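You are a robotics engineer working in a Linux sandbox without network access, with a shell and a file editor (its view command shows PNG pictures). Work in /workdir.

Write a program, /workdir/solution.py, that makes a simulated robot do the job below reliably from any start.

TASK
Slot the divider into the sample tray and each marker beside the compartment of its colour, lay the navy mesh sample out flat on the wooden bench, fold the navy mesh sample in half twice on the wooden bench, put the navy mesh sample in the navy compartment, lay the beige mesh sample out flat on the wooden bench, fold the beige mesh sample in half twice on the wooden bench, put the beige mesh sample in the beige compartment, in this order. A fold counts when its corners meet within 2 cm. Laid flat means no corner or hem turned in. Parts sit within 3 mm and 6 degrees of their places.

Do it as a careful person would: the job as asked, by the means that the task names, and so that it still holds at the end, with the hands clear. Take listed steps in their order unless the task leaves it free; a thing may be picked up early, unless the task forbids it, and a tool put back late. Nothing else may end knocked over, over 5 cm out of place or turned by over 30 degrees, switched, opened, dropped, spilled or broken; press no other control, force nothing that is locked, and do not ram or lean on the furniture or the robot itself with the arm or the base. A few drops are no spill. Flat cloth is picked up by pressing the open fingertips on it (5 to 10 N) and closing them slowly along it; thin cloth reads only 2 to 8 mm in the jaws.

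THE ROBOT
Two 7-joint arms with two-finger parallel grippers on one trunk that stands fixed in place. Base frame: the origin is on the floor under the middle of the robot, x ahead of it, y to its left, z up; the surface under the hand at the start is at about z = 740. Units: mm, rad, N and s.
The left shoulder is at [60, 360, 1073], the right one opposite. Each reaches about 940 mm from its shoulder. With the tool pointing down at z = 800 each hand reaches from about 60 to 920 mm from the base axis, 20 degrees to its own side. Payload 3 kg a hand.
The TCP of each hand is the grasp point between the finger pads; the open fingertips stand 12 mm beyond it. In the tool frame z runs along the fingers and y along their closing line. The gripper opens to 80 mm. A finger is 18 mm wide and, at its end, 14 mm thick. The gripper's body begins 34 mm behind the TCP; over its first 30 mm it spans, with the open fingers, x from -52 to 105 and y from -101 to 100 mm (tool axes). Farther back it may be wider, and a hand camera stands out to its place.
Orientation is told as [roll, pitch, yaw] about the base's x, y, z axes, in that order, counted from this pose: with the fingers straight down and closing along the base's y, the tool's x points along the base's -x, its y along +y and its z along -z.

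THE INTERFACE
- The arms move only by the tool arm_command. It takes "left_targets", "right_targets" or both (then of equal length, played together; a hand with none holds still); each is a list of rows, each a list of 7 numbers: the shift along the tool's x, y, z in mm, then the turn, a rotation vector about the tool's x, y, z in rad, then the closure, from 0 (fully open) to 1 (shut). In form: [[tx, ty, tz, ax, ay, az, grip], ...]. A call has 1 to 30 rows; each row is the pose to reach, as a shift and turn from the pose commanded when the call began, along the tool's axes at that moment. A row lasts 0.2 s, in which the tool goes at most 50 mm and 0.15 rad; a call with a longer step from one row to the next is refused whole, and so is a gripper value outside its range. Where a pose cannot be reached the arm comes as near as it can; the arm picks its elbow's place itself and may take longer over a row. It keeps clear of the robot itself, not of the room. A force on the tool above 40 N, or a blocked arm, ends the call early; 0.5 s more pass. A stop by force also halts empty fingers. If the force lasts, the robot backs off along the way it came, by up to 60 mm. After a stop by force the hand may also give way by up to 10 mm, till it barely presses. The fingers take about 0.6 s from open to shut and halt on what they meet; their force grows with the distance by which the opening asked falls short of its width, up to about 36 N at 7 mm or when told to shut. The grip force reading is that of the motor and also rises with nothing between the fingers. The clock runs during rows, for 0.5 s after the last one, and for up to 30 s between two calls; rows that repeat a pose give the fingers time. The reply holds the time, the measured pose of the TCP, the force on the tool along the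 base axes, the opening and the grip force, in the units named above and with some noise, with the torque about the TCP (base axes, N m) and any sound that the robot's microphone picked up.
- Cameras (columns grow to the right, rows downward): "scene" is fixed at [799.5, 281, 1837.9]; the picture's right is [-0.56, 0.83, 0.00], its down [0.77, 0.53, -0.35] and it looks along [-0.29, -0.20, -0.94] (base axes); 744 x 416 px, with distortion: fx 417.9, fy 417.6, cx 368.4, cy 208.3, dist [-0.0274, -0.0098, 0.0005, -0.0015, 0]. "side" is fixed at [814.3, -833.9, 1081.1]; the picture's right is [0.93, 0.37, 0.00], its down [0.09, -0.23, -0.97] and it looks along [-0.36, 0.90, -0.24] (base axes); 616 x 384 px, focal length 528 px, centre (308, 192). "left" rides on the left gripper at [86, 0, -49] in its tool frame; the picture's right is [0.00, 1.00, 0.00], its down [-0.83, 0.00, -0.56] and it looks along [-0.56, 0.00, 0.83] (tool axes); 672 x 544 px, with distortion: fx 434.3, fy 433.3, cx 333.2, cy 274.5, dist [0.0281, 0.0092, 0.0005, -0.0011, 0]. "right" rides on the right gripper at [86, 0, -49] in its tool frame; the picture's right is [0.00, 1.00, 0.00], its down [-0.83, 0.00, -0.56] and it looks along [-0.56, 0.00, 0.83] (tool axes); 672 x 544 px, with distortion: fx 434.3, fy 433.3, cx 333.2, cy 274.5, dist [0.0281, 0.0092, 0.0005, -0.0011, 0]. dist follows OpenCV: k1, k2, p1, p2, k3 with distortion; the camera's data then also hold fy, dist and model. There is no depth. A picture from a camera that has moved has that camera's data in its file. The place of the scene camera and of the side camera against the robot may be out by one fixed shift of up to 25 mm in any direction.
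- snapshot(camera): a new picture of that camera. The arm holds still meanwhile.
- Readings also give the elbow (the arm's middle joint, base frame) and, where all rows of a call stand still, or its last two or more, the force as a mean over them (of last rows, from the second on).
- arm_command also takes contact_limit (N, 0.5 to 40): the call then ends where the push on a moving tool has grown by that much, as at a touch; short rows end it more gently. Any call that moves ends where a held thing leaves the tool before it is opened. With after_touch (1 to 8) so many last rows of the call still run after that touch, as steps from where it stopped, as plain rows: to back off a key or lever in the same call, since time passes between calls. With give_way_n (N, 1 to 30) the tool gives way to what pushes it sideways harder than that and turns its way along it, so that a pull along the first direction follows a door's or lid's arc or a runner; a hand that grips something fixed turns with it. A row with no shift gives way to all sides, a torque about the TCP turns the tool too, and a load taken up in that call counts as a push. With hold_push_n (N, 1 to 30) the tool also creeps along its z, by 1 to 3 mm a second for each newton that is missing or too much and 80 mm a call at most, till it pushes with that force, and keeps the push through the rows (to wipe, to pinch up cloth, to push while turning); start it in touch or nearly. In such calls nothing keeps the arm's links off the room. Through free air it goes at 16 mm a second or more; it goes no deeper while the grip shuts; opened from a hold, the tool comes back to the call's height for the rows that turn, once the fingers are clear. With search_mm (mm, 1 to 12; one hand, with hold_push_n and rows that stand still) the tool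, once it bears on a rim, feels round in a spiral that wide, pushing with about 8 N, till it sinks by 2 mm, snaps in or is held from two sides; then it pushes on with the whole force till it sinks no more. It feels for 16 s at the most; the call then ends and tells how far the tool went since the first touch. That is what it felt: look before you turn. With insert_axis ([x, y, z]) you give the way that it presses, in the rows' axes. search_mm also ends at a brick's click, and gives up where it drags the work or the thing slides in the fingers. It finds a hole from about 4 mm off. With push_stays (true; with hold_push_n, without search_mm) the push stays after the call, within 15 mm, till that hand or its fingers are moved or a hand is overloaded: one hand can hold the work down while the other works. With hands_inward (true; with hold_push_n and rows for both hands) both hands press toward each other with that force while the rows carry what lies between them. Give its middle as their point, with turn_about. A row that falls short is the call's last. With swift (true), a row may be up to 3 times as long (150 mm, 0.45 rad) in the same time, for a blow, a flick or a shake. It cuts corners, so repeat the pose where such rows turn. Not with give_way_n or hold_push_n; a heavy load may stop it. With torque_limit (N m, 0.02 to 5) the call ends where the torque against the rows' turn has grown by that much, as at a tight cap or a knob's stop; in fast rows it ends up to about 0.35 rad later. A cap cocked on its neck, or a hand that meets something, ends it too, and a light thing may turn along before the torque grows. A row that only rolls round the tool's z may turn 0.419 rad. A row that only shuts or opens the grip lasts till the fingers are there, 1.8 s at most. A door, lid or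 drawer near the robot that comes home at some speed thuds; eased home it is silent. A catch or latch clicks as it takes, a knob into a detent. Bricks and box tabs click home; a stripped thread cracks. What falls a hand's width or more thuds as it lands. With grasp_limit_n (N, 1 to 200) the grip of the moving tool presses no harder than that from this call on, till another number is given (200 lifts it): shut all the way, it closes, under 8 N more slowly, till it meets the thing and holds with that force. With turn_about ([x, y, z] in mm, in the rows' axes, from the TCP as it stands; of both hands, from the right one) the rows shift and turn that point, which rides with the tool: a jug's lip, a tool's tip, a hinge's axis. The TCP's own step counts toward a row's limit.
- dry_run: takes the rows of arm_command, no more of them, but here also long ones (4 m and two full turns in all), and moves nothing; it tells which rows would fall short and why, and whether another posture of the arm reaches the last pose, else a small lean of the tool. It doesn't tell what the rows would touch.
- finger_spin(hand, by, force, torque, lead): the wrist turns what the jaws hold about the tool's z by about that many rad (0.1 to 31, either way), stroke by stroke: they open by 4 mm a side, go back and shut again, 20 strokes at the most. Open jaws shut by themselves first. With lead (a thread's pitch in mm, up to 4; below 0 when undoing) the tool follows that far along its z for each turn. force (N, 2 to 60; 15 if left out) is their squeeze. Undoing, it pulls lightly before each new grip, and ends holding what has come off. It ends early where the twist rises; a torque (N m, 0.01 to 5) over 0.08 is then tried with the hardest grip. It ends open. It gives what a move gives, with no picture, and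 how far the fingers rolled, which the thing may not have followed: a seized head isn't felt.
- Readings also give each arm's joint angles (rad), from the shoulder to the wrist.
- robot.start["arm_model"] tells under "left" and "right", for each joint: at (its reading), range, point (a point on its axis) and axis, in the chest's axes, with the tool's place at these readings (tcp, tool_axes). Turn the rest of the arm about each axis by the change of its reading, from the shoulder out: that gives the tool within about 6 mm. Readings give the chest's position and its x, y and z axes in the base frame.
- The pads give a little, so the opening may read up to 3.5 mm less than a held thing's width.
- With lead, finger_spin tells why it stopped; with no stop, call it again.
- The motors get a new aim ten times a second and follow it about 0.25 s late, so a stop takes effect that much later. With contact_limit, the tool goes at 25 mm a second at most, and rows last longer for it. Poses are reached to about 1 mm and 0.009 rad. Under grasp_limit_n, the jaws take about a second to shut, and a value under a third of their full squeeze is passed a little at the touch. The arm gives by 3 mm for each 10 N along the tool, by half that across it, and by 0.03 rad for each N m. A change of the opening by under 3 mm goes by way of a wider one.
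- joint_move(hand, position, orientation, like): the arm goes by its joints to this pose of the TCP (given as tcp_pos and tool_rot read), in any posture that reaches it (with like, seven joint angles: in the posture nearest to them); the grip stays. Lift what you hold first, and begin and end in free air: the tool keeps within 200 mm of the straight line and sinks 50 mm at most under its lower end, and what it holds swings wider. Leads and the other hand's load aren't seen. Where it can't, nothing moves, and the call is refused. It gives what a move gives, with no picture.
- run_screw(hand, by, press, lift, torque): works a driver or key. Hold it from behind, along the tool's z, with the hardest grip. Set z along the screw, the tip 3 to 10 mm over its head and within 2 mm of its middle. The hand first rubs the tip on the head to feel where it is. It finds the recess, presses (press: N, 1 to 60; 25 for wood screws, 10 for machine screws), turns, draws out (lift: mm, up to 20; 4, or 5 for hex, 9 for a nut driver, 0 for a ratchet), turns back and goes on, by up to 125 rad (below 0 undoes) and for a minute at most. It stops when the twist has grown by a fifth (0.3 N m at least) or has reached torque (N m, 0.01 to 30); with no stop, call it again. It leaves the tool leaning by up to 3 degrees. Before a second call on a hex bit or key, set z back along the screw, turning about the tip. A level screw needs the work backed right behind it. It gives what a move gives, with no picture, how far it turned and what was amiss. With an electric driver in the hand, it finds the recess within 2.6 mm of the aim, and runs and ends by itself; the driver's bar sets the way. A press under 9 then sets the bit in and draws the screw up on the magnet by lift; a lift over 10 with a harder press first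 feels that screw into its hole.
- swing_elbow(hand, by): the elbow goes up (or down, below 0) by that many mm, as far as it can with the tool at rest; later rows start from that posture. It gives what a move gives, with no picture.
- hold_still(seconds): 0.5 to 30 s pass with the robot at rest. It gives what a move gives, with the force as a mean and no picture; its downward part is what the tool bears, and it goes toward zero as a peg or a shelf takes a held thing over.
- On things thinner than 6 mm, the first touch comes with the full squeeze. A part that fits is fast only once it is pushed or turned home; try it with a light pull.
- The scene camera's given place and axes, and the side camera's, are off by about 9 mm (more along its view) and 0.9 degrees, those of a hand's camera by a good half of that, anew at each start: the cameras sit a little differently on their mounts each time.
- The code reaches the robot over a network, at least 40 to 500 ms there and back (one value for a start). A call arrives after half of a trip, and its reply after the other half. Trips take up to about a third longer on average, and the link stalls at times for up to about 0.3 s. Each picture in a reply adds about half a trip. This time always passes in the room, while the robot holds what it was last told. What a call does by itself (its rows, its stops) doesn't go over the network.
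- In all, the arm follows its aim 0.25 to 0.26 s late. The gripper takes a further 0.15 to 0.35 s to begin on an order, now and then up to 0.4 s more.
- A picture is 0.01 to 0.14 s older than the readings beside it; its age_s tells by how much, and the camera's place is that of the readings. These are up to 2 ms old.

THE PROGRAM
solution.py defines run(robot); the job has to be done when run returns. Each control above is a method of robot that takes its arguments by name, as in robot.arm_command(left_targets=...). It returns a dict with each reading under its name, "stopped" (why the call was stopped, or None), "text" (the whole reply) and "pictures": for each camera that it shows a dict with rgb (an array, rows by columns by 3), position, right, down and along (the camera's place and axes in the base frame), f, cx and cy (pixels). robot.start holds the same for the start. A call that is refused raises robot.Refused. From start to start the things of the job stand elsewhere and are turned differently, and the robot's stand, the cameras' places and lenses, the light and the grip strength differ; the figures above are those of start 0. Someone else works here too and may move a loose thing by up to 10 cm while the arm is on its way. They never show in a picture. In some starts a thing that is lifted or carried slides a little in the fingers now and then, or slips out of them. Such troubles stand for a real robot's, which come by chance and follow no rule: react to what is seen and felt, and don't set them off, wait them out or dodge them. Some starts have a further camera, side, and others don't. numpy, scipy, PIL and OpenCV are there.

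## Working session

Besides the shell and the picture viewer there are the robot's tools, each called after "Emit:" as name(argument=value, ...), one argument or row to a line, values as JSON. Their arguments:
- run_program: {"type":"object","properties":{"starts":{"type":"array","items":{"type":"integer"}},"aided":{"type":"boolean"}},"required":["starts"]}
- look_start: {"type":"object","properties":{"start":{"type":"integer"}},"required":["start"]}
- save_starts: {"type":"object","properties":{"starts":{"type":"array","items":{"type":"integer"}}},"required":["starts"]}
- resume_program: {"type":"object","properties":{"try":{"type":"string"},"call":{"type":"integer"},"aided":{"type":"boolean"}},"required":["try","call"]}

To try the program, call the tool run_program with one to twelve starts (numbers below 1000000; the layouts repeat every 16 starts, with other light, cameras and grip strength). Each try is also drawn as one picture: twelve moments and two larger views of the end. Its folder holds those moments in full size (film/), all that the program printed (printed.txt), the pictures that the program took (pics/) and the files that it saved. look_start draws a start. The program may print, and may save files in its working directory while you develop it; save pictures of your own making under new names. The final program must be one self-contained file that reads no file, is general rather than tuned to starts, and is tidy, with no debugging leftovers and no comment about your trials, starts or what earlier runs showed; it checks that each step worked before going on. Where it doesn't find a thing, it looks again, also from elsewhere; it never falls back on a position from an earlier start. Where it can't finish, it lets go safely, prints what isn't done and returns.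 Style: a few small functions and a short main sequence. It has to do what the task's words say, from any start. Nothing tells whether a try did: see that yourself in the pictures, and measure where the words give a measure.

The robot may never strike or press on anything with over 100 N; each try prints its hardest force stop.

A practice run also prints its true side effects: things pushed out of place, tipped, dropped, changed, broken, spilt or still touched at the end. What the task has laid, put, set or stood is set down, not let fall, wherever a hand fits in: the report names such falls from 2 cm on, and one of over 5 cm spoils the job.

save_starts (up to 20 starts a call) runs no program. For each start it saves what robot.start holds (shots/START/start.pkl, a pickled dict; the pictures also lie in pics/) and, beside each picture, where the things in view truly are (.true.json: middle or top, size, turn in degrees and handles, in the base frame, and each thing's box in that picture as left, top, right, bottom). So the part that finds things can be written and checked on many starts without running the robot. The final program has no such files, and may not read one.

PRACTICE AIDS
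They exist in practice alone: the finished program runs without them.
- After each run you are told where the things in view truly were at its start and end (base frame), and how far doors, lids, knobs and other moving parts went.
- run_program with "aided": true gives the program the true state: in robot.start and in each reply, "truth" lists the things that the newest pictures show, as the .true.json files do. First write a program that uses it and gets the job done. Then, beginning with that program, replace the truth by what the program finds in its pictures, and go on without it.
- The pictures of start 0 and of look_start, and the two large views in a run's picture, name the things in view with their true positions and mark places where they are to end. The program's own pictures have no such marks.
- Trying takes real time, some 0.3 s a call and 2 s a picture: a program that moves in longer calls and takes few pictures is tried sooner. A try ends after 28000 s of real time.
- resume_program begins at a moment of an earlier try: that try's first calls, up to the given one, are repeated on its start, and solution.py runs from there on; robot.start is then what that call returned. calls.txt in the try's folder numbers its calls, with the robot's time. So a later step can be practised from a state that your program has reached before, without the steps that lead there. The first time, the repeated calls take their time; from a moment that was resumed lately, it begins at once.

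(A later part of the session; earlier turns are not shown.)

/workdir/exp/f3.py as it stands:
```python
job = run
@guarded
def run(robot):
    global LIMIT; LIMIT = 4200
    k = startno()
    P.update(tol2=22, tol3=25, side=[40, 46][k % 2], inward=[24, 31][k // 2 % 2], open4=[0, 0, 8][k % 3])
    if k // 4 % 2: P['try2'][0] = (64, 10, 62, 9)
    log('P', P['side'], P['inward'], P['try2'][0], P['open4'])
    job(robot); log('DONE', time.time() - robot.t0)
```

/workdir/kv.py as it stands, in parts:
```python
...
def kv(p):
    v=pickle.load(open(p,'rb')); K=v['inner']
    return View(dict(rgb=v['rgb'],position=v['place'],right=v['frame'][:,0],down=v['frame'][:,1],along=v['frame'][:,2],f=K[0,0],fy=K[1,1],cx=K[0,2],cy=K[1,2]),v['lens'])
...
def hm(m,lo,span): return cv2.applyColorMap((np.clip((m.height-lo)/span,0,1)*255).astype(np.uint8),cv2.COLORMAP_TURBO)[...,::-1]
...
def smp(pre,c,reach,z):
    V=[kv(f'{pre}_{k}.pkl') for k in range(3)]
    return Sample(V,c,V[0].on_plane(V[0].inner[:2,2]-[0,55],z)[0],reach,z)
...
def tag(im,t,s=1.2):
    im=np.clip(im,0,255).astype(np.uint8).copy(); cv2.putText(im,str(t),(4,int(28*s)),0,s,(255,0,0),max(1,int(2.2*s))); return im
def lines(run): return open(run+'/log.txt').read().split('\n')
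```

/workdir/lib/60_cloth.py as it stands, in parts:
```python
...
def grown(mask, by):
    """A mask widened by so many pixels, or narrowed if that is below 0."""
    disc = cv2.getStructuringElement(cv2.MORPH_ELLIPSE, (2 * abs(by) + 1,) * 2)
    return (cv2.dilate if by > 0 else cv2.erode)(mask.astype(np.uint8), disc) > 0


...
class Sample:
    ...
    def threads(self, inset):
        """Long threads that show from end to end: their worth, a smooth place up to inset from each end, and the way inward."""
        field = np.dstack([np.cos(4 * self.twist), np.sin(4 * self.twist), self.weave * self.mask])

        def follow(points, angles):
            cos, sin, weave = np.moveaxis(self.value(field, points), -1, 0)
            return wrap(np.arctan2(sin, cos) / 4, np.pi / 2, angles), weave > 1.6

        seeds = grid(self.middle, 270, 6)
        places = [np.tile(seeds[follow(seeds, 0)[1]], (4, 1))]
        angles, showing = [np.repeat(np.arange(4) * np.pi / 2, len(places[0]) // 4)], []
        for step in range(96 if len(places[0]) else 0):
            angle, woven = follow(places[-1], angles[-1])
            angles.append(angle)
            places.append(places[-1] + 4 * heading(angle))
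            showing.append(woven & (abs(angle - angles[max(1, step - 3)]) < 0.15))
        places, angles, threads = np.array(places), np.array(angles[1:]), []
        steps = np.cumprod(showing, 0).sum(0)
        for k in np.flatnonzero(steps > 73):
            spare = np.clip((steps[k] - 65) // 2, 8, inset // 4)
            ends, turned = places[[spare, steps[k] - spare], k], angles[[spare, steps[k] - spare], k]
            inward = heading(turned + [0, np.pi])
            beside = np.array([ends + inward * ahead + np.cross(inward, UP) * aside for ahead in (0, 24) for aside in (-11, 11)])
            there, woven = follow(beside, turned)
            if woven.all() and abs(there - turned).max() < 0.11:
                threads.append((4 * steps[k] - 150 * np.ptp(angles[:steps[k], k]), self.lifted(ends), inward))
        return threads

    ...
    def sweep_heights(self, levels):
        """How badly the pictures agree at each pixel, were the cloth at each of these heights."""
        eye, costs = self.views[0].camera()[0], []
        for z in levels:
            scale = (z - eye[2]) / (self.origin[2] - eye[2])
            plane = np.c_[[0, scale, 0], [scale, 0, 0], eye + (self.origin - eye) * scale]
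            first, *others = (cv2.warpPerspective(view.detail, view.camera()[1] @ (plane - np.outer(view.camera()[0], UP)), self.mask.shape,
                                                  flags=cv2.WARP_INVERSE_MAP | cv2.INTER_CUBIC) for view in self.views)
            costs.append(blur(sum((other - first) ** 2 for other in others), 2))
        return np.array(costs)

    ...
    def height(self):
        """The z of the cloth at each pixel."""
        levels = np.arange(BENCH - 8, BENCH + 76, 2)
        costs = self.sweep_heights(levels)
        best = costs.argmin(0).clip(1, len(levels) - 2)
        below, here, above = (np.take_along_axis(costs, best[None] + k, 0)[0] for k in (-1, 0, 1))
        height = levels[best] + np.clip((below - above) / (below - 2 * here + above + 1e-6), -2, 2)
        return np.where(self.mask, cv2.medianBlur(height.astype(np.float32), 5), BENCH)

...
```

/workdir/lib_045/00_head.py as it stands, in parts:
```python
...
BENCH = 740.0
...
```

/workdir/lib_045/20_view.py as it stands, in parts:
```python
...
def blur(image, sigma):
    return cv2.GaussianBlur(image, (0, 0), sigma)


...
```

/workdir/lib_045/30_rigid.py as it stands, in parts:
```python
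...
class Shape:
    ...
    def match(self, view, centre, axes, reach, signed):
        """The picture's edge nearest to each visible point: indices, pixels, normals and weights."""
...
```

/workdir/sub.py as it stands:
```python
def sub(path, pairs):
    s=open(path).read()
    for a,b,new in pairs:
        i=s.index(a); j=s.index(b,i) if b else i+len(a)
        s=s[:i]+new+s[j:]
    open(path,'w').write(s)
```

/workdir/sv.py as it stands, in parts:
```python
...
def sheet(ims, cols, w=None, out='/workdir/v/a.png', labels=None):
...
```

```bash
cd /workdir; cat exp/g6.py; cat sub.py; cat lib/50_cell.py
```

```text
@guarded
def run(robot):
    global LIMIT; LIMIT = 2500
    c, f = boot(robot); colour = 'navy'; f.last_seen[colour] = f.middle
    P.update(short2=12, tol1=18, tol2=40)
    hem = f.lay_flat(colour)
    strip = f.fold_first(colour, hem); log('STRIP', strip)
    stack = strip and f.fold_second(colour, *strip); log('STACK', stack)
    if stack: log('RESULT', f.stow(colour, *stack))
def sub(path, pairs):
    s=open(path).read()
    for a,b,new in pairs:
        i=s.index(a); j=s.index(b,i) if b else i+len(a)
        s=s[:i]+new+s[j:]
    open(path,'w').write(s)
# ---------------------------------------------------------------- fitting out the tray

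# A marker's and the divider's way into the slot: shifts of the lowest corner along and across it, pitch and roll.
ENTRY = np.array([[(-4, -3.5, .12, .22), (-4, 1, .12, .22), (-4, 2.5, .12, 0), (3, 2.5, .12, 0), (3.5, 2.5, 0, 0)],
                  [(-3, -2.5, .05, .3), (3, -2.5, .05, .3), (3, -2.5, -.02, .3), (3, 1.5, -.02, .3), (3, 2.5, 0, 0)]])


class Cell:
    """The robot at the bench, with what it has seen of the tray and the parts."""

    def __init__(self, robot):
        self.arms = Arms(robot)
        self.tray = None
        self.parts = {}
        self.last_seen = {}
        self.misses = []

    def survey_tray(self):
        """Finds the tray and, from several sides of it, how the right camera sits on its mount."""
        arms = self.arms
        arms.park("left")
        for x, y in ((600, -330), (600, 50), (560, -700), (600, -330)):
            view = arms.look("right", vec(x, y, BENCH), 620, 0.42)
            pose = view and tray_in(view)
            if not pose:
                continue
            views = [view] + [arms.look("right", pose[0], *how) for how in ((480, 0.2, 0), (380, 0.3, 1.57), (420, 0.4, -0.9))]
            views = [view for view in views if view]
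            seeds = [TRAY.fit([view], *TRAY.hunt([view], pose[0][None], pose[1][None], [10, 10, 6, .02, .02, .03]),
                              range(6), signed=True) for view in views]
            self.tray = TRAY.fit(views, at(pose[0], BENCH), yawed(bearing(pose[1][:, 0])), [0, 1, 5],
                                 [arms.lens["right"]], True, seeds)
            log('tray', self.tray[0], np.degrees(bearing(self.tray[1][:, 0])), [round(float(TRAY.score([view], *self.tray)), 2) for view in views])
            if len(views) > 2 and min(TRAY.score([view], *self.tray) for view in views) > 0.5:
                return
            arms.lens["right"][:] = 0
        raise Trouble("the tray was not found")

    def survey_left(self):
        """Finds, from the tray, how the left camera sits on its mount."""
        arms = self.arms
        arms.park("right")
        for how in ((560, 0.6, -1.2), (620, 0.7, -1.0), (520, 0.7, -1.4)):
            view = arms.look("left", self.tray[0] + [0, 60, 0], *how)
            if view:
                seed = TRAY.hunt([view], self.tray[0][None], self.tray[1][None], [10, 10, 6, .02, .02, .03])
                TRAY.fit([view], *self.tray, [], [arms.lens["left"]], True, [TRAY.fit([view], *seed, range(6), signed=True)])
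                log('left lens', arms.lens['left'] * [100, 100, 100, 1, 1, 1], TRAY.score([view], *self.tray))
                if TRAY.score([view], *self.tray) > 0.5:
                    break
                arms.lens["left"][:] = 0
        arms.park("left")

    def check_tray(self):
        """Looks where the tray stands now, and returns the picture."""
        for how in ((450, 0.2, 0.0), (560, 0.3, 1.2), (600, 0.4, -0.6)):
            view = self.arms.look("right", self.tray[0], *how)
            pose = view and (tray_near(view, *self.tray, 8) or tray_near(view, *self.tray, 120))
            if pose:
                self.tray = pose
                return view
        raise Trouble("the tray was lost from sight")

    def doubt(self, places):
        """What speaks against a part being at each place: the tray's wood is there, or a grasp there came to nothing."""
        inside = clearance(places, fixed_boxes(self.tray)[:4]) < 1.5
        return inside + sum(0.1 * (np.linalg.norm(places - place, axis=-1) < 15) for place in self.misses)

    def find_parts(self, name, others):
        """Looks for a part, first where it was last, then all over the bench; notes the others seen with it."""
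        first = at(self.last_seen.get(name, self.tray[0] + [130, 350, 0]), BENCH)
        spots = sorted(self.tray[0] + lattice((-120, 180), (-250, 50, 350, 650), [0]), key=lambda spot: span(spot, first))
        for k, spot in enumerate(([first] * 2 + spots) * 2):
            if k == 10:
                self.misses = []
            ways = ((450, 0.45, 0.3), (380, 0.5, 1.2), (420, 0.55, -0.4)) if k != 1 else ((300, 0.3, 0), (330, 0.4, 1.7), (330, 0.6, 0.7))
            views = [view for view in (self.arms.look("right", spot, *how) for how in ways) if view]
            for level in () if len(views) < 2 else (5,) if name == "divider" else (5, 27, 16):
                pose = search_part(views, name, spot, level, self.doubt, 0.64 + 0.1 * (level > 5) - 0.08 * (k >= 10))
                if pose:
                    found = {other: search_part(views, other, spot, 5, self.doubt, 0.66) for other in others}
                    for each, pose in {**found, name: pose}.items():
                        if pose:
                            self.parts[each], self.last_seen[each] = pose, pose[0]
                            log('found', each, pose[0], pose[1][2], *truth(each, pose))
                    return views
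        raise Trouble(f"the {NAME[name]} was not found")

    def obstacles(self, name):
        return fixed_boxes(self.tray) + [(*pose, SIZE[other]) for other, pose in self.parts.items() if other != name]

    def free_spot(self, room):
        """A bare place on the bench beside the tray."""
        wanted = at(self.tray[0] + [-70, 330, 0], BENCH)
        spots, view = grid(wanted, 120, 10), self.arms.look("right", wanted, 520, 0.1)
        if view is None:
            raise Trouble("no place to put a part down is in view")
        spot = spots[np.argmax(np.minimum(view.room_at(spots), room) - 0.1 * np.linalg.norm(spots - wanted, axis=1))]
        log('free', spot - wanted, view.room_at(spots).max())
        return spot

    def holds(self, hand, grasp):
        return abs(self.arms.width(hand) - grasp.width + 1) < 3

    def let_go(self, hand, gap):
        arms = self.arms
        arms.move(hand, gap=gap, rows=2)
        arms.glide({hand: [(arms.pos(hand) - arms.axes(hand)[:, 2] * 25,), (arms.pos(hand) - arms.axes(hand)[:, 2] * 25 + UP * 50,)]},
                   step=15)

    def pick(self, name, grasp, views):
        """Takes a part up with the right hand, if a last look shows it still in its place."""
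        arms, pose = self.arms, self.parts.pop(name)
        pos, axes = grasp.hand(pose, closed=False)
        arms.move("right", gap=80)
        if not arms.travel("right", pos - axes[:, 2] * 65, axes) and not arms.travel("right", pos + UP * 60, axes):
            return False
        view = arms.photo("right")
        self.misses.append(pose[0])
        nearby = BOX[name].hunt([view], pose[0][None], pose[1][None], [1, 1, 1, .01, .01, .01], 5)
        log('last look', BOX[name].score([view], *nearby), nearby[0] - pose[0])
        if BOX[name].score([view], *nearby) < 0.35 or np.linalg.norm(nearby[0] - pose[0]) > 7:
            return False
        pos, axes = grasp.hand(refine(views + [view], name, *pose), closed=False)
        arms.move("right", pos - axes[:, 2] * 32, axes, grasp.gap(), rows=4, step=12)
        arms.touch("right", pos, axes)
        if np.linalg.norm(pos - arms.pos("right")) < 8:
            arms.move("right", gap=0)
        if not self.holds("right", grasp):
            self.let_go("right", grasp.gap())
            return False
        pos = arms.pos("right")
        # More than a newton hanging from the hand means that the part has caught on something.
        if arms.move("right", pos + UP * 16, step=4, contact_limit=6) and arms.weight("right") < 1.2:
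            self.misses = []
            arms.move("right", pos + UP * 60, step=15)
            return self.holds("right", grasp)
        log('CAUGHT', arms.now['right_contact_force'])
        arms.touch("right", pos)
        self.let_go("right", grasp.gap())
        return False

    def bring(self, hand, name, grasp, goal, height):
        """Carries the held part to that height over a goal; tells whether it is there and still held."""
        arms = self.arms
        pos, axes = grasp.hand(goal)
        above = at(pos, max(pos[2] + 60, arms.pos(hand)[2]))
        done = arms.carry(hand, above, axes) and arms.move(hand, pos + UP * height, axes, step=15)
        self.last_seen[name] = arms.pos(hand) - arms.axes(hand) @ grasp.frame.T @ grasp.point
        return done and self.holds(hand, grasp)

    def put_down(self, hand, name, grasp, goal):
        if self.bring(hand, name, grasp, goal, 20):
            self.arms.touch(hand, grasp.hand(goal)[0] - UP * 12, limit=2.5)
        self.let_go(hand, grasp.gap() + 8)

    def feel_in(self, name, grasp, goal, way):
        """Dips one corner of the held part into its slot, slides it up to the slot's walls and sets it straight."""
        arms, rim = self.arms, TRAY_HEIGHT - SLOT[name][2]

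        def hand(signs, step, height):
            along, across, pitch, roll = step * np.tile(signs, 2)
            corner, axes = SIZE[name] * [*signs, -1] / 2, goal[1] @ spin([0, pitch, 0]) @ spin([-roll, 0, 0])
            return grasp.hand((goal[0] + goal[1] @ (corner + [along, across, height]) - axes @ corner, axes))

        def free(pos, axes):
            return clearance(pos + hand_points(grasp.width) @ axes.T, fixed_boxes(self.tray)).min() > 3 and arms.reaches("right", pos, axes)

        first, *steps = ENTRY[int(name == "divider")]
        near_end = np.sign(grasp.point[0]) or way
        signs = next((signs for signs in lattice([near_end, -near_end], [way, -way]) if free(*hand(signs, first, rim))), None)
        if signs is not None:
            arms.move("right", *hand(signs, first, rim + 14), step=15)
            arms.settle("right", *hand(signs, first, rim + 5))
            arms.move("right", *hand(signs, first, rim - 14), step=1.2, contact_limit=1.5)
            height = (arms.pos("right") - hand(signs, first, 0)[0])[2]
            down = (-arms.axes("right")[2]).tolist()
            arms.glide({"right": [hand(signs, step, height) for step in steps]}, rows=6, hold_push_n=3.5, insert_axis=down)
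            log('felt', name, signs, height - rim, arms.pos('right') - grasp.hand(goal)[0], arms.now['right_contact_force'])

    def insert(self, name, grasp, goal):
        """Feels the held part into its slot; if it will not go, the part is stood on the bench."""
        arms = self.arms
        for attempt, way in enumerate((1, -1, 1)):
            if not self.bring("right", name, grasp, goal, 75):
                return False
            pose = tray_near(arms.photo("right"), *self.tray, 8)
            self.tray = pose or self.tray
            if not pose:
                self.check_tray()
            centre, axes = seat(self.tray, name)
            goal = centre, axes @ yawed(np.pi * (axes[:, 0] @ goal[1][:, 0] < 0))
            if not self.bring("right", name, grasp, goal, 45):
                return False
            self.feel_in(name, grasp, goal, way)
            pos, axes = grasp.hand(goal)
            for search in ({}, {}, {"search_mm": 3}, {"search_mm": 3})[:2 + attempt]:
                if arms.pos("right")[2] > pos[2] + 2 and self.holds("right", grasp):
                    arms.move("right", rows=10, hold_push_n=7, insert_axis=(-axes[2]).tolist(), **search)
                    log('left to go', name, search, arms.pos('right') - pos)
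            if arms.pos("right")[2] < pos[2] + 4 or arms.touch("right", at(arms.pos("right"), pos[2] + 40), limit=12):
                self.let_go("right", grasp.width + 12)
                return True
        spot = self.free_spot(130)
        self.put_down("right", name, grasp, (spot + UP * SIZE[name][2] / 2, goal[1]))
        return False

    def press_home(self, name):
        """Presses on top of the slotted part with shut fingers; tells whether it is down on the tray's floor."""
        arms, (centre, axes) = self.arms, seat(self.tray, name)
        heights = []
        for shift in (85, -85) if name == "divider" else (0,):
            pos = centre + axes[:, 0] * shift + UP * (SIZE[name][2] / 2 + TIP)
            turn = tool(wrap(bearing(axes[:, 1]), np.pi))
            arms.move("right", gap=2)
            if not arms.carry("right", pos + UP * 45, turn):
                return False
            arms.move("right", pos + UP * 26, step=10)
            arms.touch("right", pos - UP * 5, limit=10)
            heights.append(arms.pos("right")[2] - pos[2])
            log('pressed', name, heights[-1])
            arms.move("right", pos + UP * 45, step=15)
        return max(np.abs(heights)) < 2

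    def looks_seated(self, name, view):
        """Whether a picture shows both ends of a part in their places."""
        centre, axes = seat(self.tray, name)
        box, guesses = Box(SIZE[name], SIZE[name][0] / 12), combine(grid(centre, 12, 3), yawed(np.arange(-8, 9) * 4 / SIZE[name][0]) @ axes)
        pose = box.hunt([view], *guesses, [1.5, 1.5, 0, 0, 0, 2 / SIZE[name][0]])
        ends = pose[0] - centre + np.outer([-1, 1], pose[1][:, 0] - axes[:, 0]) * SIZE[name][0] / 2
        log('seated', name, box.score([view], *pose), ends @ axes[:, :2])
        return box.score([view], *pose) > 0.3 and abs(ends @ axes[:, 1]).max() < 6

    def is_home(self, name):
        return self.press_home(name) and (name != "divider" or self.looks_seated(name, self.check_tray()))

    def hand_over(self, grasp, goal, spot):
        """The left hand takes the divider, which the right holds by its edges, and stands it on the bench."""
        arms = self.arms
        if not self.bring("right", "divider", grasp, goal, 0):
            return
        approach, outward = vec(0, -1, -1) / np.sqrt(2) @ goal[1], -np.sign(grasp.point[0]) * np.eye(3)[0]
        second = Grasp(outward * 70 - approach * 9, np.c_[outward, np.cross(approach, outward), approach], 0, SIZE["divider"][1])
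        pos, axes = second.hand(goal)
        arms.move("left", gap=45)
        if arms.travel("left", pos - axes[:, 2] * 90, axes):
            arms.move("left", pos - axes[:, 2] * 35, axes, step=15)
            arms.touch("left", pos, axes)
            arms.move("left", gap=0, rows=8)
        if self.holds("left", second):
            self.let_go("right", 60)
            arms.park("right")
            turn = spin([np.pi / 4, 0, 0]) @ goal[1]
            self.put_down("left", "divider", second, (spot + UP * SIZE["divider"][2] / 2, turn))
        else:
            self.let_go("left", 45)
            arms.park("left")
            self.put_down("right", "divider", grasp, (spot + UP * SIZE["divider"][1] / 2, spin([-np.pi / 4, 0, 0]) @ goal[1]))
        arms.park("left")

    def rearrange(self, name, views):
        """Moves a part to a bare place, and stands it up if that can be done."""
        pose, size = self.parts[name], SIZE[name]
        spot, flat = self.free_spot(size[0] / 2 + 60), levelled(pose[1])
        turns = yawed(np.radians([0, 45, -45, 90, -90, 135, -135, 180]))
        choices = [[(spot + UP * (abs(turn[2]) @ size / 2), turn) for turn in turns @ spin([tilt, 0, 0])] for tilt in (0, 0.16, -0.16)]
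        choices.append([(spot + UP * (abs(flat[2]) @ size / 2), turn) for turn in sorted(turns @ flat, key=lambda turn: -turn[1, 2])])
        passing = name == "divider" and abs(flat[2, 1]) > 0.5
        if passing:
            lying = yawed(-bearing(flat[:, 0])) @ flat
            choices = [[(vec(520, 0, BENCH + 150), spin([np.pi / 4, 0, 0]) @ turn @ lying) for turn in yawed(vec(0, np.pi))]]
        for goals in choices:
            plan = plan_transfer(self.arms, grasps(name, pose[1]), pose, goals, self.obstacles(name))
            if plan:
                log('rearrange', name, plan[0].point, plan[0].frame[:, 2], plan[0].skew, plan[1][1][2])
                if self.pick(name, plan[0], views):
                    self.hand_over(*plan, spot) if passing else self.put_down("right", name, *plan)
                return
        self.misses.append(pose[0])

    def slot(self, name, waiting):
        """Puts a part into its slot; waiting names the parts that still stand about."""
        for _ in range(14):
            self.parts.pop(name, None)
            views = self.find_parts(name, waiting)
            pose, (centre, axes) = self.parts[name], seat(self.tray, name)
            plan, upright = None, abs(pose[1][2, 2]) > 0.8
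            if upright and span(pose[0], centre) < 6 and pose[0][2] < centre[2] + 10 and self.is_home(name):
                break
            if upright:
                pose = self.parts[name] = pose[0], pose[1] * [1, np.sign(pose[1][2, 2]), np.sign(pose[1][2, 2])]
                thin = [grasp for grasp in grasps(name, pose[1]) if grasp.width == SIZE[name][1]]
                plan = plan_transfer(self.arms, thin, pose, [(centre, axes), (centre, axes @ yawed(np.pi))], self.obstacles(name))
            in_the_way = [other for other in waiting if other in self.parts and upright
                          and clearance(self.parts[other][0], [(*pose, SIZE[name])]) < 90]
            if plan:
                log('plan', name, plan[0].point, plan[0].frame[:, 2], plan[0].skew)
                if self.pick(name, plan[0], views) and self.insert(name, *plan) and self.is_home(name):
                    break
            else:
                self.rearrange(min(in_the_way, key=lambda other: self.parts[other][0][1], default=name), views)
        else:
            raise Trouble(f"the {NAME[name]} would not go into its slot")
        self.parts[name] = seat(self.tray, name)

    def check_parts(self):
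        """Makes sure that the parts still sit in their slots: by a look, and where that leaves a doubt by a touch."""
        view = self.check_tray()
        for name in NAME:
            if not self.looks_seated(name, view) and not self.press_home(name):
                self.slot(name, [])
```

```bash
cd /workdir && grep -n -A32 'pinched \[4.7, 0.0\]' runs/046_start322/log.txt | cut -c1-170; grep -B5 'pinched \[4.7, 0.0\]' runs/046_start322/log.txt | cut -c1-170; ls runs/046_start322/pics/*.png | tail -12 | xargs -n1 basename | tr '\n' ' '; ls runs/046_start322/film; python3 - <<'E'
exec(open('/workdir/kv.py').read())
r='/workdir/runs/046_start322'
fs=sorted(glob.glob(r+'/pics/*.png'),key=lambda f:int(os.path.basename(f).split('_')[0]))
fs=[fs[k] for k in (-11,-8,-7,-6,-3)]+sorted(glob.glob(r+'/film/*'))[-1:]
sheet([tag(cv2.resize(255*(cv2.imread(f)[...,::-1]/255.)**0.7,(500,400)),os.path.basename(f)[:-4]) for f in fs],3,w=500)
E
```

```text
945:pinched [4.7, 0.0] [[457.0, 258.0, 758.0], [440.0, 5.0, 764.0]] 6 0
946-  #788 arm_c 5s t=1448  l [457.0, 258.3, 758.7] f[-1.6, -0.4, 2.3] w4.7 r [440.7, 5.0, 765.0] f[-0.4, -0.6, 3.3] w0.0
947-  #789 arm_c 14s t=1451  l [456.9, 258.9, 758.7] f[-0.1, 0.7, 3.1] w55.2 r [440.8, -13.3, 764.9] f[-0.4, -0.1, 2.7] w56.0
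948-  #790 arm_c 2s t=1452  l [457.0, 258.9, 758.7] f[-0.1, 0.4, 2.1] w55.2 r [440.8, -13.7, 764.9] f[0.5, 0.7, 2.3] w56.0
949-  #791 arm_c 7s t=1454  l [456.7, 257.7, 927.7] f[-0.1, 0.0, 0.0] w79.6 r [440.2, -12.6, 934.5] f[-0.8, -0.9, -0.6] w79.9
950-  #792 joint 8s t=1457  r [399.7, -690.2, 1120.2] f[1.1, 0.3, 0.2] w79.9
951-  #793 joint 12s t=1461  l [491.3, 112.6, 1154.7] f[0.3, -0.5, -0.1] w79.6
952-  #794 hold_ 3s t=1462 
953-  #795 snap left
954-  #796 arm_c 4s t=1464  l [462.2, 99.0, 1154.9] f[0.4, -0.3, -0.2] w79.6
955-  #797 snap left
956-  #798 arm_c 4s t=1466  l [467.6, 194.8, 1152.6] f[-1.0, 0.1, 0.9] w79.6
957-  #799 snap left
958-  #800 joint 5s t=1468  l [418.8, 11.5, 1154.3] f[-0.7, -0.9, -0.7] w79.6
959-  #801 hold_ 3s t=1469 
960-  #802 snap left
961-  #803 arm_c 3s t=1471  l [391.0, -1.5, 1154.0] f[-0.1, -0.1, 0.6] w79.6
962-  #804 snap left
963-  #805 arm_c 4s t=1472  l [393.0, 96.1, 1153.7] f[0.1, 0.4, -0.4] w79.6
964-  #806 snap left
965-see s32 navy 2471 True [421.0, 33.0] 59 57 87.5 [] 
966-lay drag 0 0
967-  #807 joint 4s t=1474  l [424.4, 36.4, 1154.0] f[0.3, 0.1, -1.7] w79.6
968-  #808 hold_ 3s t=1476 
969-  #809 snap left
970-  #810 arm_c 4s t=1477  l [395.1, 22.5, 1154.1] f[0.2, -0.3, -0.4] w79.6
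971-  #811 snap left
972-  #812 arm_c 4s t=1479  l [399.4, 118.6, 1154.6] f[0.1, 0.6, 0.2] w79.6
973-  #813 snap left
974-see s33 navy 3185 True [401.0, 66.0] 77 63 131.8 [56] 
975-lay drag 0 0
976-  #814 arm_c 4s t=1481  l [399.5, 118.5, 1154.6] f[0.6, 0.3, -0.6] w79.6
977-  #815 joint 7s t=1483  l [383.2, 492.4, 1119.6] f[0.7, -1.1, -0.1] w79.6
still right [0.68, 2.49]
  #784 arm_c 4s t=1439  l [456.9, 258.4, 785.6] f[-0.4, -0.5, -0.3] w56.0 r [437.6, -14.2, 785.1] f[0.8, 0.6, -0.3] w49.9
  #785 arm_c 7s t=1441 stopped in row 6 (right hand): the force on the tool changed by as much as was asked; the commanded pose now lies on the row's line, as far along a
  #786 arm_c 4s t=1442  l [456.5, 258.7, 758.0] f[-1.6, 0.5, 7.1] w55.7 r [440.7, -13.7, 764.5] f[1.6, 0.1, 4.6] w50.2
  #787 arm_c 16s t=1446  l [456.6, 258.0, 758.4] f[-2.2, 0.6, 5.2] w4.7 r [440.3, 4.9, 763.9] f[0.2, -1.9, 7.2] w0.0
pinched [4.7, 0.0] [[457.0, 258.0, 758.0], [440.0, 5.0, 764.0]] 6 0
838_left.png 843_left.png 844_right.png 856_left.png 858_left.png 860_left.png 863_left.png 865_left.png 867_left.png 870_left.png 872_left.png 874_left.png 00_0s.png
01_42s.png
02_100s.png
03_144s.png
04_236s.png
05_328s.png
06_516s.png
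07_715s.png
08_884s.png
09_1036s.png
10_1277s.png
11_1484s.png
```

View /workdir/v/a.png

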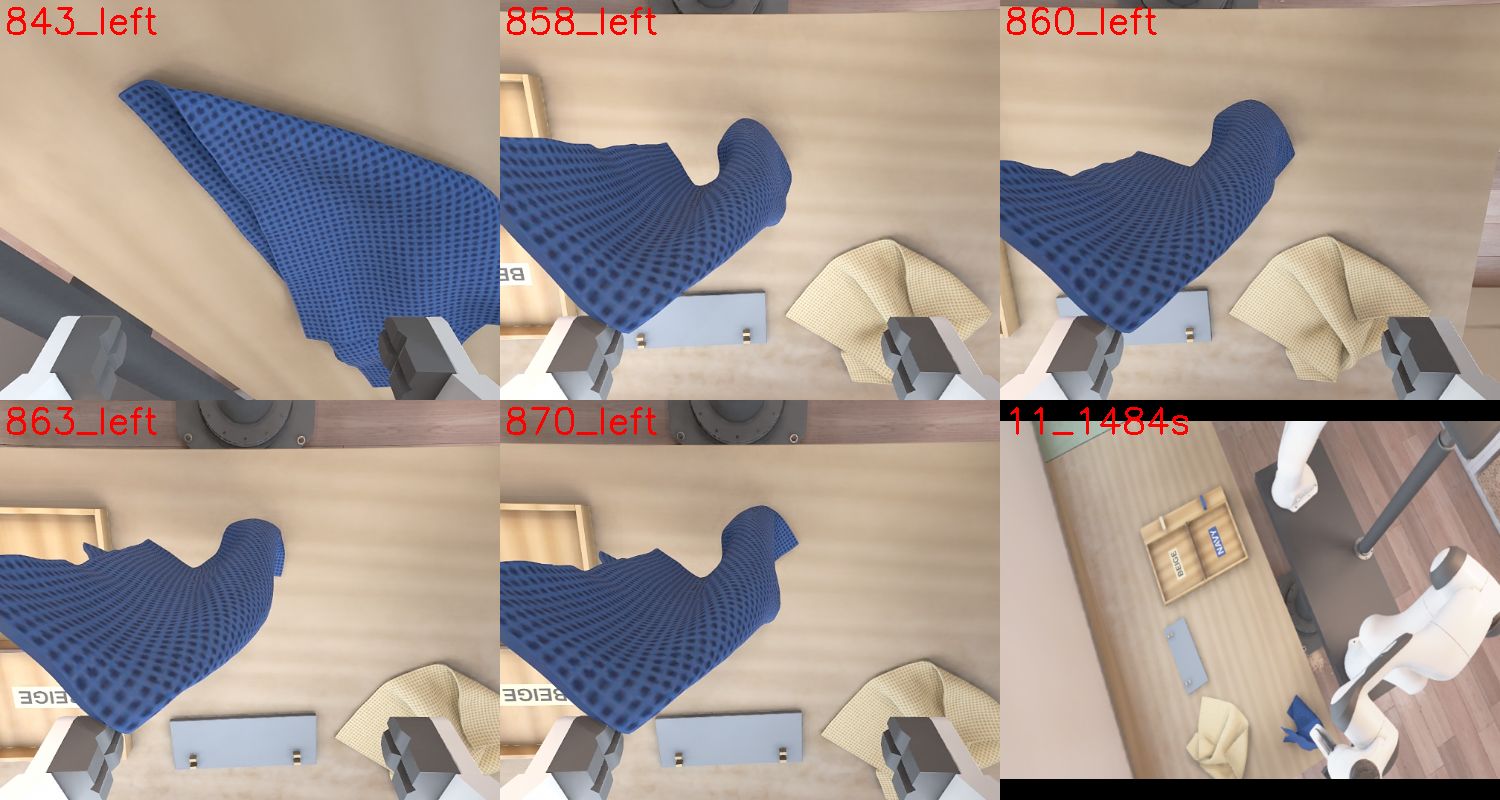

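```bash
cd /workdir && cat > t29.py <<'E'
exec(open('kv.py').read()); import sys
ims=[]
for r in sorted(glob.glob('runs/%s_*'%sys.argv[1])):
    for l in lines(r):
        m=re.match(r'see (s\d\d) (\w+) (\d+) True .*\[(\d+), (\d+), (\d+), (\d+)\] $',l)
        if m and int(m.group(3))>108500 and len(ims)<24:
            s=smp(f'{r}/{m.group(1)}',m.group(2),330,743)
            c=np.array([k.point for k in s.corners]); hems=np.sort(np.linalg.norm(c-np.roll(c,1,0),axis=1)).round() if len(c) else 0
            print(r[-3:],m.group(1),m.group(2),s.area,hems,(np.percentile(s.height[grown(s.mask,-4)],[50,99,99.9])-740).round(1))
            ims.append(tag(hm(s,736,25)[110:510,90:570],r[-3:]+m.group(1)))
sheet(ims,6,w=300)
E
python3 t29.py 046
```

```text
312 s04 navy 109288 [260. 298. 380. 380.] [ 3.3 22.7 23.9]
312 s10 navy 110830 [260. 293. 375. 377.] [ 4.5 19.5 23.3]
314 s04 navy 109666 [241. 293. 374. 376.] [ 3.6 21.6 24.2]
314 s20 beige 112312 [293. 296. 371. 379.] [ 4.2 32.6 34.8]
314 s21 beige 112323 [288. 295. 374. 379.] [26.4 32.9 35.9]
314 s22 beige 112021 [283. 296. 377. 377.] [ 5.3 12.3 16.3]
314 s37 beige 113350 [293. 297. 374. 380.] [ 3.5 30.2 31.8]
315 s15 navy 111032 [259. 293. 377. 379.] [ 3.9 19.7 22.2]
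316 s19 navy 111160 [288. 292. 361. 377.] [ 4.   7.3 10.5]
317 s11 navy 110658 [258. 293. 375. 377.] [ 6.1 23.2 26.4]
317 s20 navy 110769 [259. 295. 378. 378.] [ 2.9 19.8 22. ]
318 s13 navy 108958 [257. 289. 375. 376.] [ 5.  23.4 24.7]
318 s18 navy 111878 [285. 294. 376. 379.] [ 3.1  6.9 12.3]
318 s21 navy 110285 [287. 292. 367. 378.] [ 3.7 12.  14. ]
319 s02 navy 109815 [294. 295. 359. 378.] [4.1 6.7 8. ]
322 s23 navy 110830 [284. 371. 475.] [ 6.  18.8 26. ]
323 s18 navy 110922 [293. 300. 342. 373.] [ 4.1 26.3 32.2]
```

View /workdir/v/a.png

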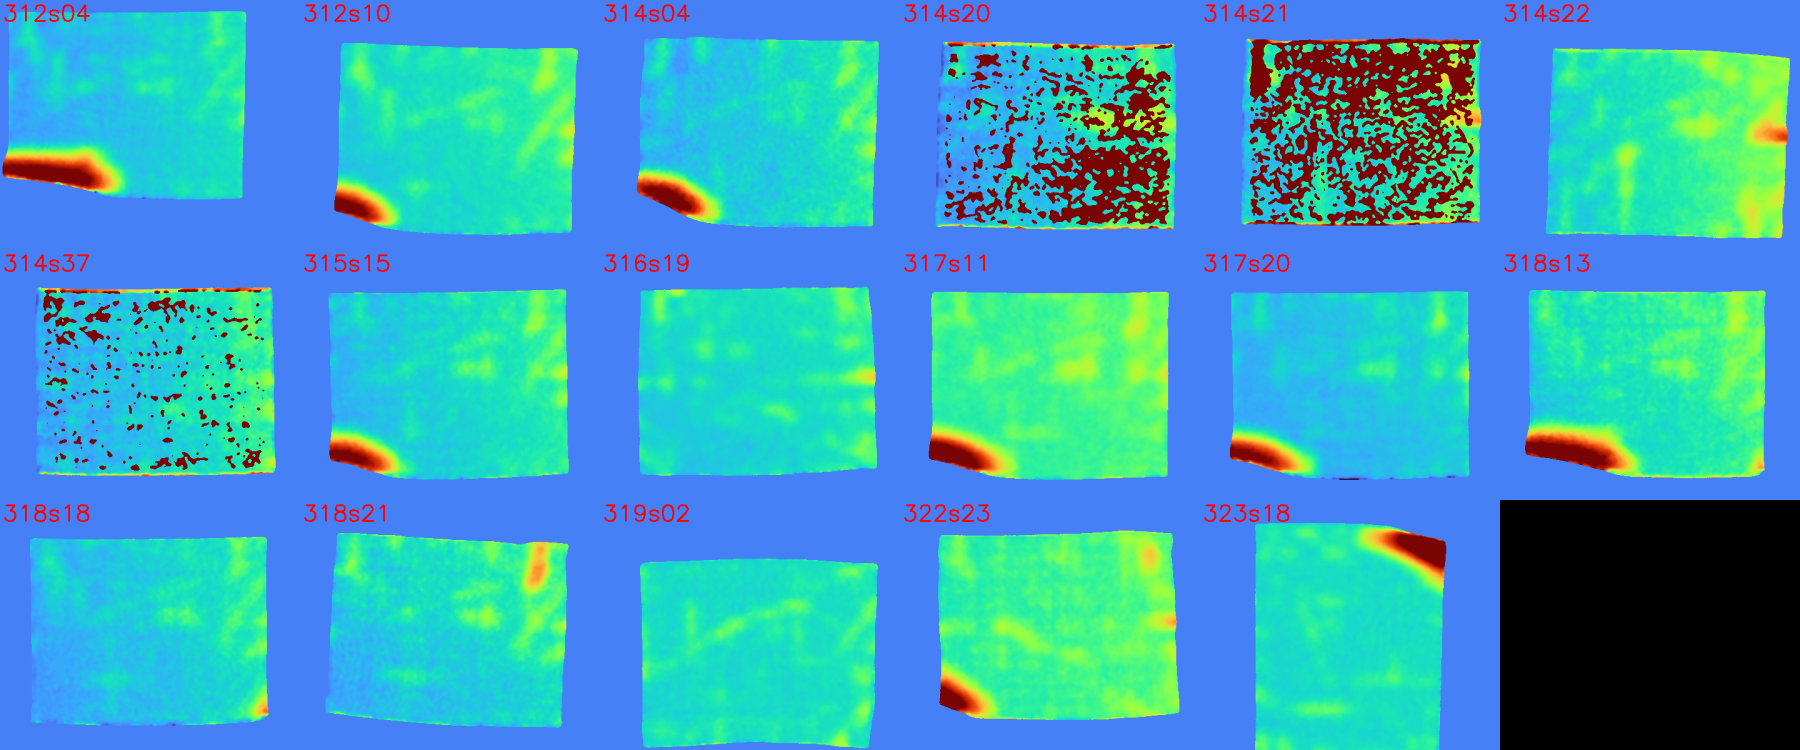

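```bash
cd /workdir && cat > t30.py <<'E'
exec(open('kv.py').read()); import sys
for r,n,c in (('314','s20','beige'),('314','s21','beige'),('314','s37','beige'),('314','s23','beige'),('314','s22','beige'),('312','s03','navy'),('317','s11','navy')):
    s=smp(f'runs/046_start{r}/{n}',c,330,743); V=s.views; m=grown(s.mask,-10); lv=np.arange(734,780,3.)
    print(r,n,[(v.place-V[0].place).round(1).tolist() for v in V[1:]])
    for k in (1,2):
        s.views=[V[0],V[k]]; print('  ',(100*s.sweep_heights(lv)[:,m].mean(1)).round().astype(int))
E
python3 t30.py; grep -B7 'see s21' runs/046_start314/log.txt | cut -c1-120; ls runs/046_start314/pics/*.json | tail -1 | xargs cat
```

```text
314 s20 [[-29.6, -15.3, 0.9], [-25.5, 85.2, 0.3]]
   [ 93  75  60  48  41  38  38  44  53  65  80  96 114 131 147 162]
   [174 119  84  77  97 134 169 186 173 134  83  41  30  58 116 184]
314 s21 [[-28.6, -14.8, -0.5], [-24.6, 83.5, 0.9]]
   [ 76  55  37  22  11   5   4   8  18  32  50  72  97 123 150 176]
   [222 164 119 100 109 140 177 201 197 162 106  51  21  29  75 140]
314 s37 [[-29.0, -13.8, 0.2], [-24.1, 82.1, 0.6]]
   [ 77  58  42  30  22  19  20  26  36  51  68  88 109 130 150 168]
   [174 119  82  74  93 130 167 186 177 139  86  41  23  45  99 167]
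314 s23 [[-29.3, -14.5, 0.6], [-25.2, 84.6, 0.3]]
   [ 45  35  30  29  33  40  52  67  84 103 123 142 160 176 188 197]
   [185 123  79  62  77 113 154 179 175 141  92  49  35  62 123 195]
314 s22 [[-28.9, -14.3, -0.1], [-25.5, 83.3, 0.3]]
   [ 19  10   5   4   8  17  31  48  69  92 118 143 169 193 214 232]
   [211 152  91  45  26  40  80 129 168 182 166 131  97  84 107 162]
312 s03 [[-30.0, -14.6, 0.4], [-24.0, 83.7, 0.4]]
   [ 20  10   5   7  14  26  45  67  93 121 150 178 204 227 245 258]
   [191 121  60  27  31  70 127 179 204 191 149  99  70  81 135 213]
317 s11 [[-29.6, -14.7, 0.5], [-24.7, 85.0, -0.1]]
   [ 68  47  29  16   7   4   7  15  29  49  73 100 130 161 192 221]
   [196 140  78  28   9  30  83 151 208 235 226 191 152 133 151 203]
  #554 joint 4s t=1134  l [476.4, 48.8, 1154.3] f[0.4, -0.3, -0.6] w80.0
  #555 hold_ 2s t=1136 
  #556 snap left
  #557 arm_c 2s t=1138  l [447.2, 34.1, 1153.7] f[-0.1, 0.3, -0.3] w80.0
  #558 snap left
  #559 arm_c 2s t=1140  l [451.4, 132.5, 1155.0] f[-0.6, 0.5, -0.3] w80.0
  #560 snap left
see s21 beige 112379 True [459.0, 55.0] 383 299 90.0 [120, 120, 120, 120] 
{"position": [517.4, -100.7, 932.0], "right": [0.0159, 0.9999, -0.0016], "down": [0.8996, -0.0136, 0.4367], "along": [0.4366, -0.0084, -0.8997], "f": 434.3, "cx": 333.2, "cy": 274.5, "fy": 433.3, "dist": [0.0281, 0.0092, 0.0005, -0.0011, 0], "model": "radial", "age_s": 0.029}
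```

```bash
cd /workdir && cp -r lib lib_046 && python3 - <<'E'
from sub import sub
sub('lib/60_cloth.py',[
('''        """How badly the pictures agree at each pixel, were the cloth at each of these heights."""''',None,'''        """How badly the second and the third picture agree with the first at each pixel, were the cloth at each of these heights."""'''),
('''            costs.append(blur(sum((other - first) ** 2 for other in others), 2))
        return np.array(costs)''',None,'''            costs.append([blur((other - first) ** 2, 2) for other in others])
        return np.swapaxes(costs, 0, 1)'''),
('''        """The z of the cloth at each pixel."""''','''        below, here''','''        """The z of the cloth at each pixel: roughly by the nearer picture, which cannot mistake a thread for the next, then by both."""
        levels = np.arange(BENCH - 8, BENCH + 76, 2)
        near, costs = self.sweep_heights(levels)
        costs += near
        rough = levels[(costs + 3 * near).argmin(0)]
        best = (costs + np.float32(9) * (abs(levels[:, None, None] - rough) > 8)).argmin(0).clip(1, len(levels) - 2)
'''),
('steps > 73','):','steps > 76'),
])
E
sed -n '/def sweep_heights/,/def find_weave/p' lib/60_cloth.py; head -c 600 sv.py; ./mk.sh exp/f3.py; sed -i 's/len(ims)<24/len(ims)<7/' t29.py; time python3 t29.py 046
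```

```text
    def sweep_heights(self, levels):
        """How badly the second and the third picture agree with the first at each pixel, were the cloth at each of these heights."""
        eye, costs = self.views[0].camera()[0], []
        for z in levels:
            scale = (z - eye[2]) / (self.origin[2] - eye[2])
            plane = np.c_[[0, scale, 0], [scale, 0, 0], eye + (self.origin - eye) * scale]
            first, *others = (cv2.warpPerspective(view.detail, view.camera()[1] @ (plane - np.outer(view.camera()[0], UP)), self.mask.shape,
                                                  flags=cv2.WARP_INVERSE_MAP | cv2.INTER_CUBIC) for view in self.views)
            costs.append([blur((other - first) ** 2, 2) for other in others])
        return np.swapaxes(costs, 0, 1)

    @cached_property
    def height(self):
        """The z of the cloth at each pixel: roughly by the nearer picture, which cannot mistake a thread for the next, then by both."""
        levels = np.arange(BENCH - 8, BENCH + 76, 2)
        near, costs = self.sweep_heights(levels)
        costs += near
        rough = levels[(costs + 3 * near).argmin(0)]
        best = (costs + np.float32(9) * (abs(levels[:, None, None] - rough) > 8)).argmin(0).clip(1, len(levels) - 2)
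        below, here, above = (np.take_along_axis(costs, best[None] + k, 0)[0] for k in (-1, 0, 1))
        height = levels[best] + np.clip((below - above) / (below - 2 * here + above + 1e-6), -2, 2)
        return np.where(self.mask, cv2.medianBlur(height.astype(np.float32), 5), BENCH)

    def find_weave(self):
import pickle, glob, sys, numpy as np, cv2
src = ''.join(open(f).read() for f in sorted(glob.glob('/workdir/lib/[0-8]*.py')))
exec(src); log = lambda *a: None
def load(path):
    d = pickle.load(open(path,'rb')); out = {}; lens = {'left': np.zeros(6), 'right': np.zeros(6)}
    for k, v in d.items():
        if k == 'truth' or v is None: out[k] = v; continue
        K=v['inner']; w = View(dict(rgb=v['rgb'],position=v['place'],right=v['frame'][:,0],down=v['frame'][:,1],along=v['frame'][:,2],f=K[0,0],fy=K[1,1],cx=K[0,2],cy=K[1,2],dist=v['dist']),None)
        w.lens = lens['left' if k[:2] in ('lt312 s04 navy 109288 [260. 298. 380. 380.] [ 3.3 22.7 23.9]
312 s10 navy 110830 [260. 293. 375. 377.] [ 4.5 19.5 23.3]
314 s04 navy 109666 [241. 293. 374. 376.] [ 3.6 21.6 24.2]
314 s20 beige 112312 [294. 296. 371. 380.] [ 3.  30.1 32.2]
314 s21 beige 112323 [288. 295. 374. 379.] [ 4.4 12.5 20. ]
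314 s22 beige 112021 [283. 296. 377. 377.] [ 5.3 12.3 16.3]
314 s37 beige 113350 [293. 297. 374. 380.] [ 3.2  7.5 14. ]
real	0m8.086s
user	0m10.279s
sys	0m1.508s
```

```bash
cd /workdir && python3 - <<'E'
from sub import sub
sub('lib/60_cloth.py',[
('''        rough = levels''','''        below, here''','''        rough = levels[np.argmin([blur(cost, 2) + 0.02 * z for z, cost in zip(levels.tolist(), costs + 3 * near)], 0)]
        best = np.argmin([cost + 9 * (abs(rough - z) > 8).astype(np.float32) for z, cost in zip(levels, costs)], 0).clip(1, len(levels) - 2)
'''),
])
E
cat > t31.py <<'E'
exec(open('kv.py').read())
ims=[]
for r,n,c,reach,z in (('314','s20','beige',330,743),('314','s21','beige',330,743),('314','s37','beige',330,743),('314','s11','beige',330,743),('312','s01','navy',330,743),('314','s31','beige',330,743),('314','s28','beige',110,760),('314','s15','beige',110,747),('314','s26','beige',110,754),('323','s08','navy',110,760),('322','s29','navy',110,760),('314','s10','navy',110,760)):
    s=smp(f'runs/046_start{r}/{n}',c,reach,z); print(r,n,(np.percentile(s.height[grown(s.mask,-4)],[50,99,99.9])-740).round(1))
    ims.append(tag(cv2.resize(hm(s,736,50),(440,440)),r+n))
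sheet(ims,6,w=300)
E
python3 t31.py
```

```text
314 s20 [ 2.9  9.2 29.8]
314 s21 [ 4.4 12.  18. ]
314 s37 [ 3.2  7.5 12. ]
314 s11 [ 9.6 62.1 65.1]
312 s01 [19.8 63.2 65.1]
314 s31 [32.2 74.  74. ]
314 s28 [36.6 54.7 57.8]
314 s15 [11.1 34.6 37.4]
314 s26 [14.2 29.8 31.6]
323 s08 [33.3 46.8 47.4]
322 s29 [25.  31.3 32.7]
314 s10 [24.2 40.4 42.8]
```

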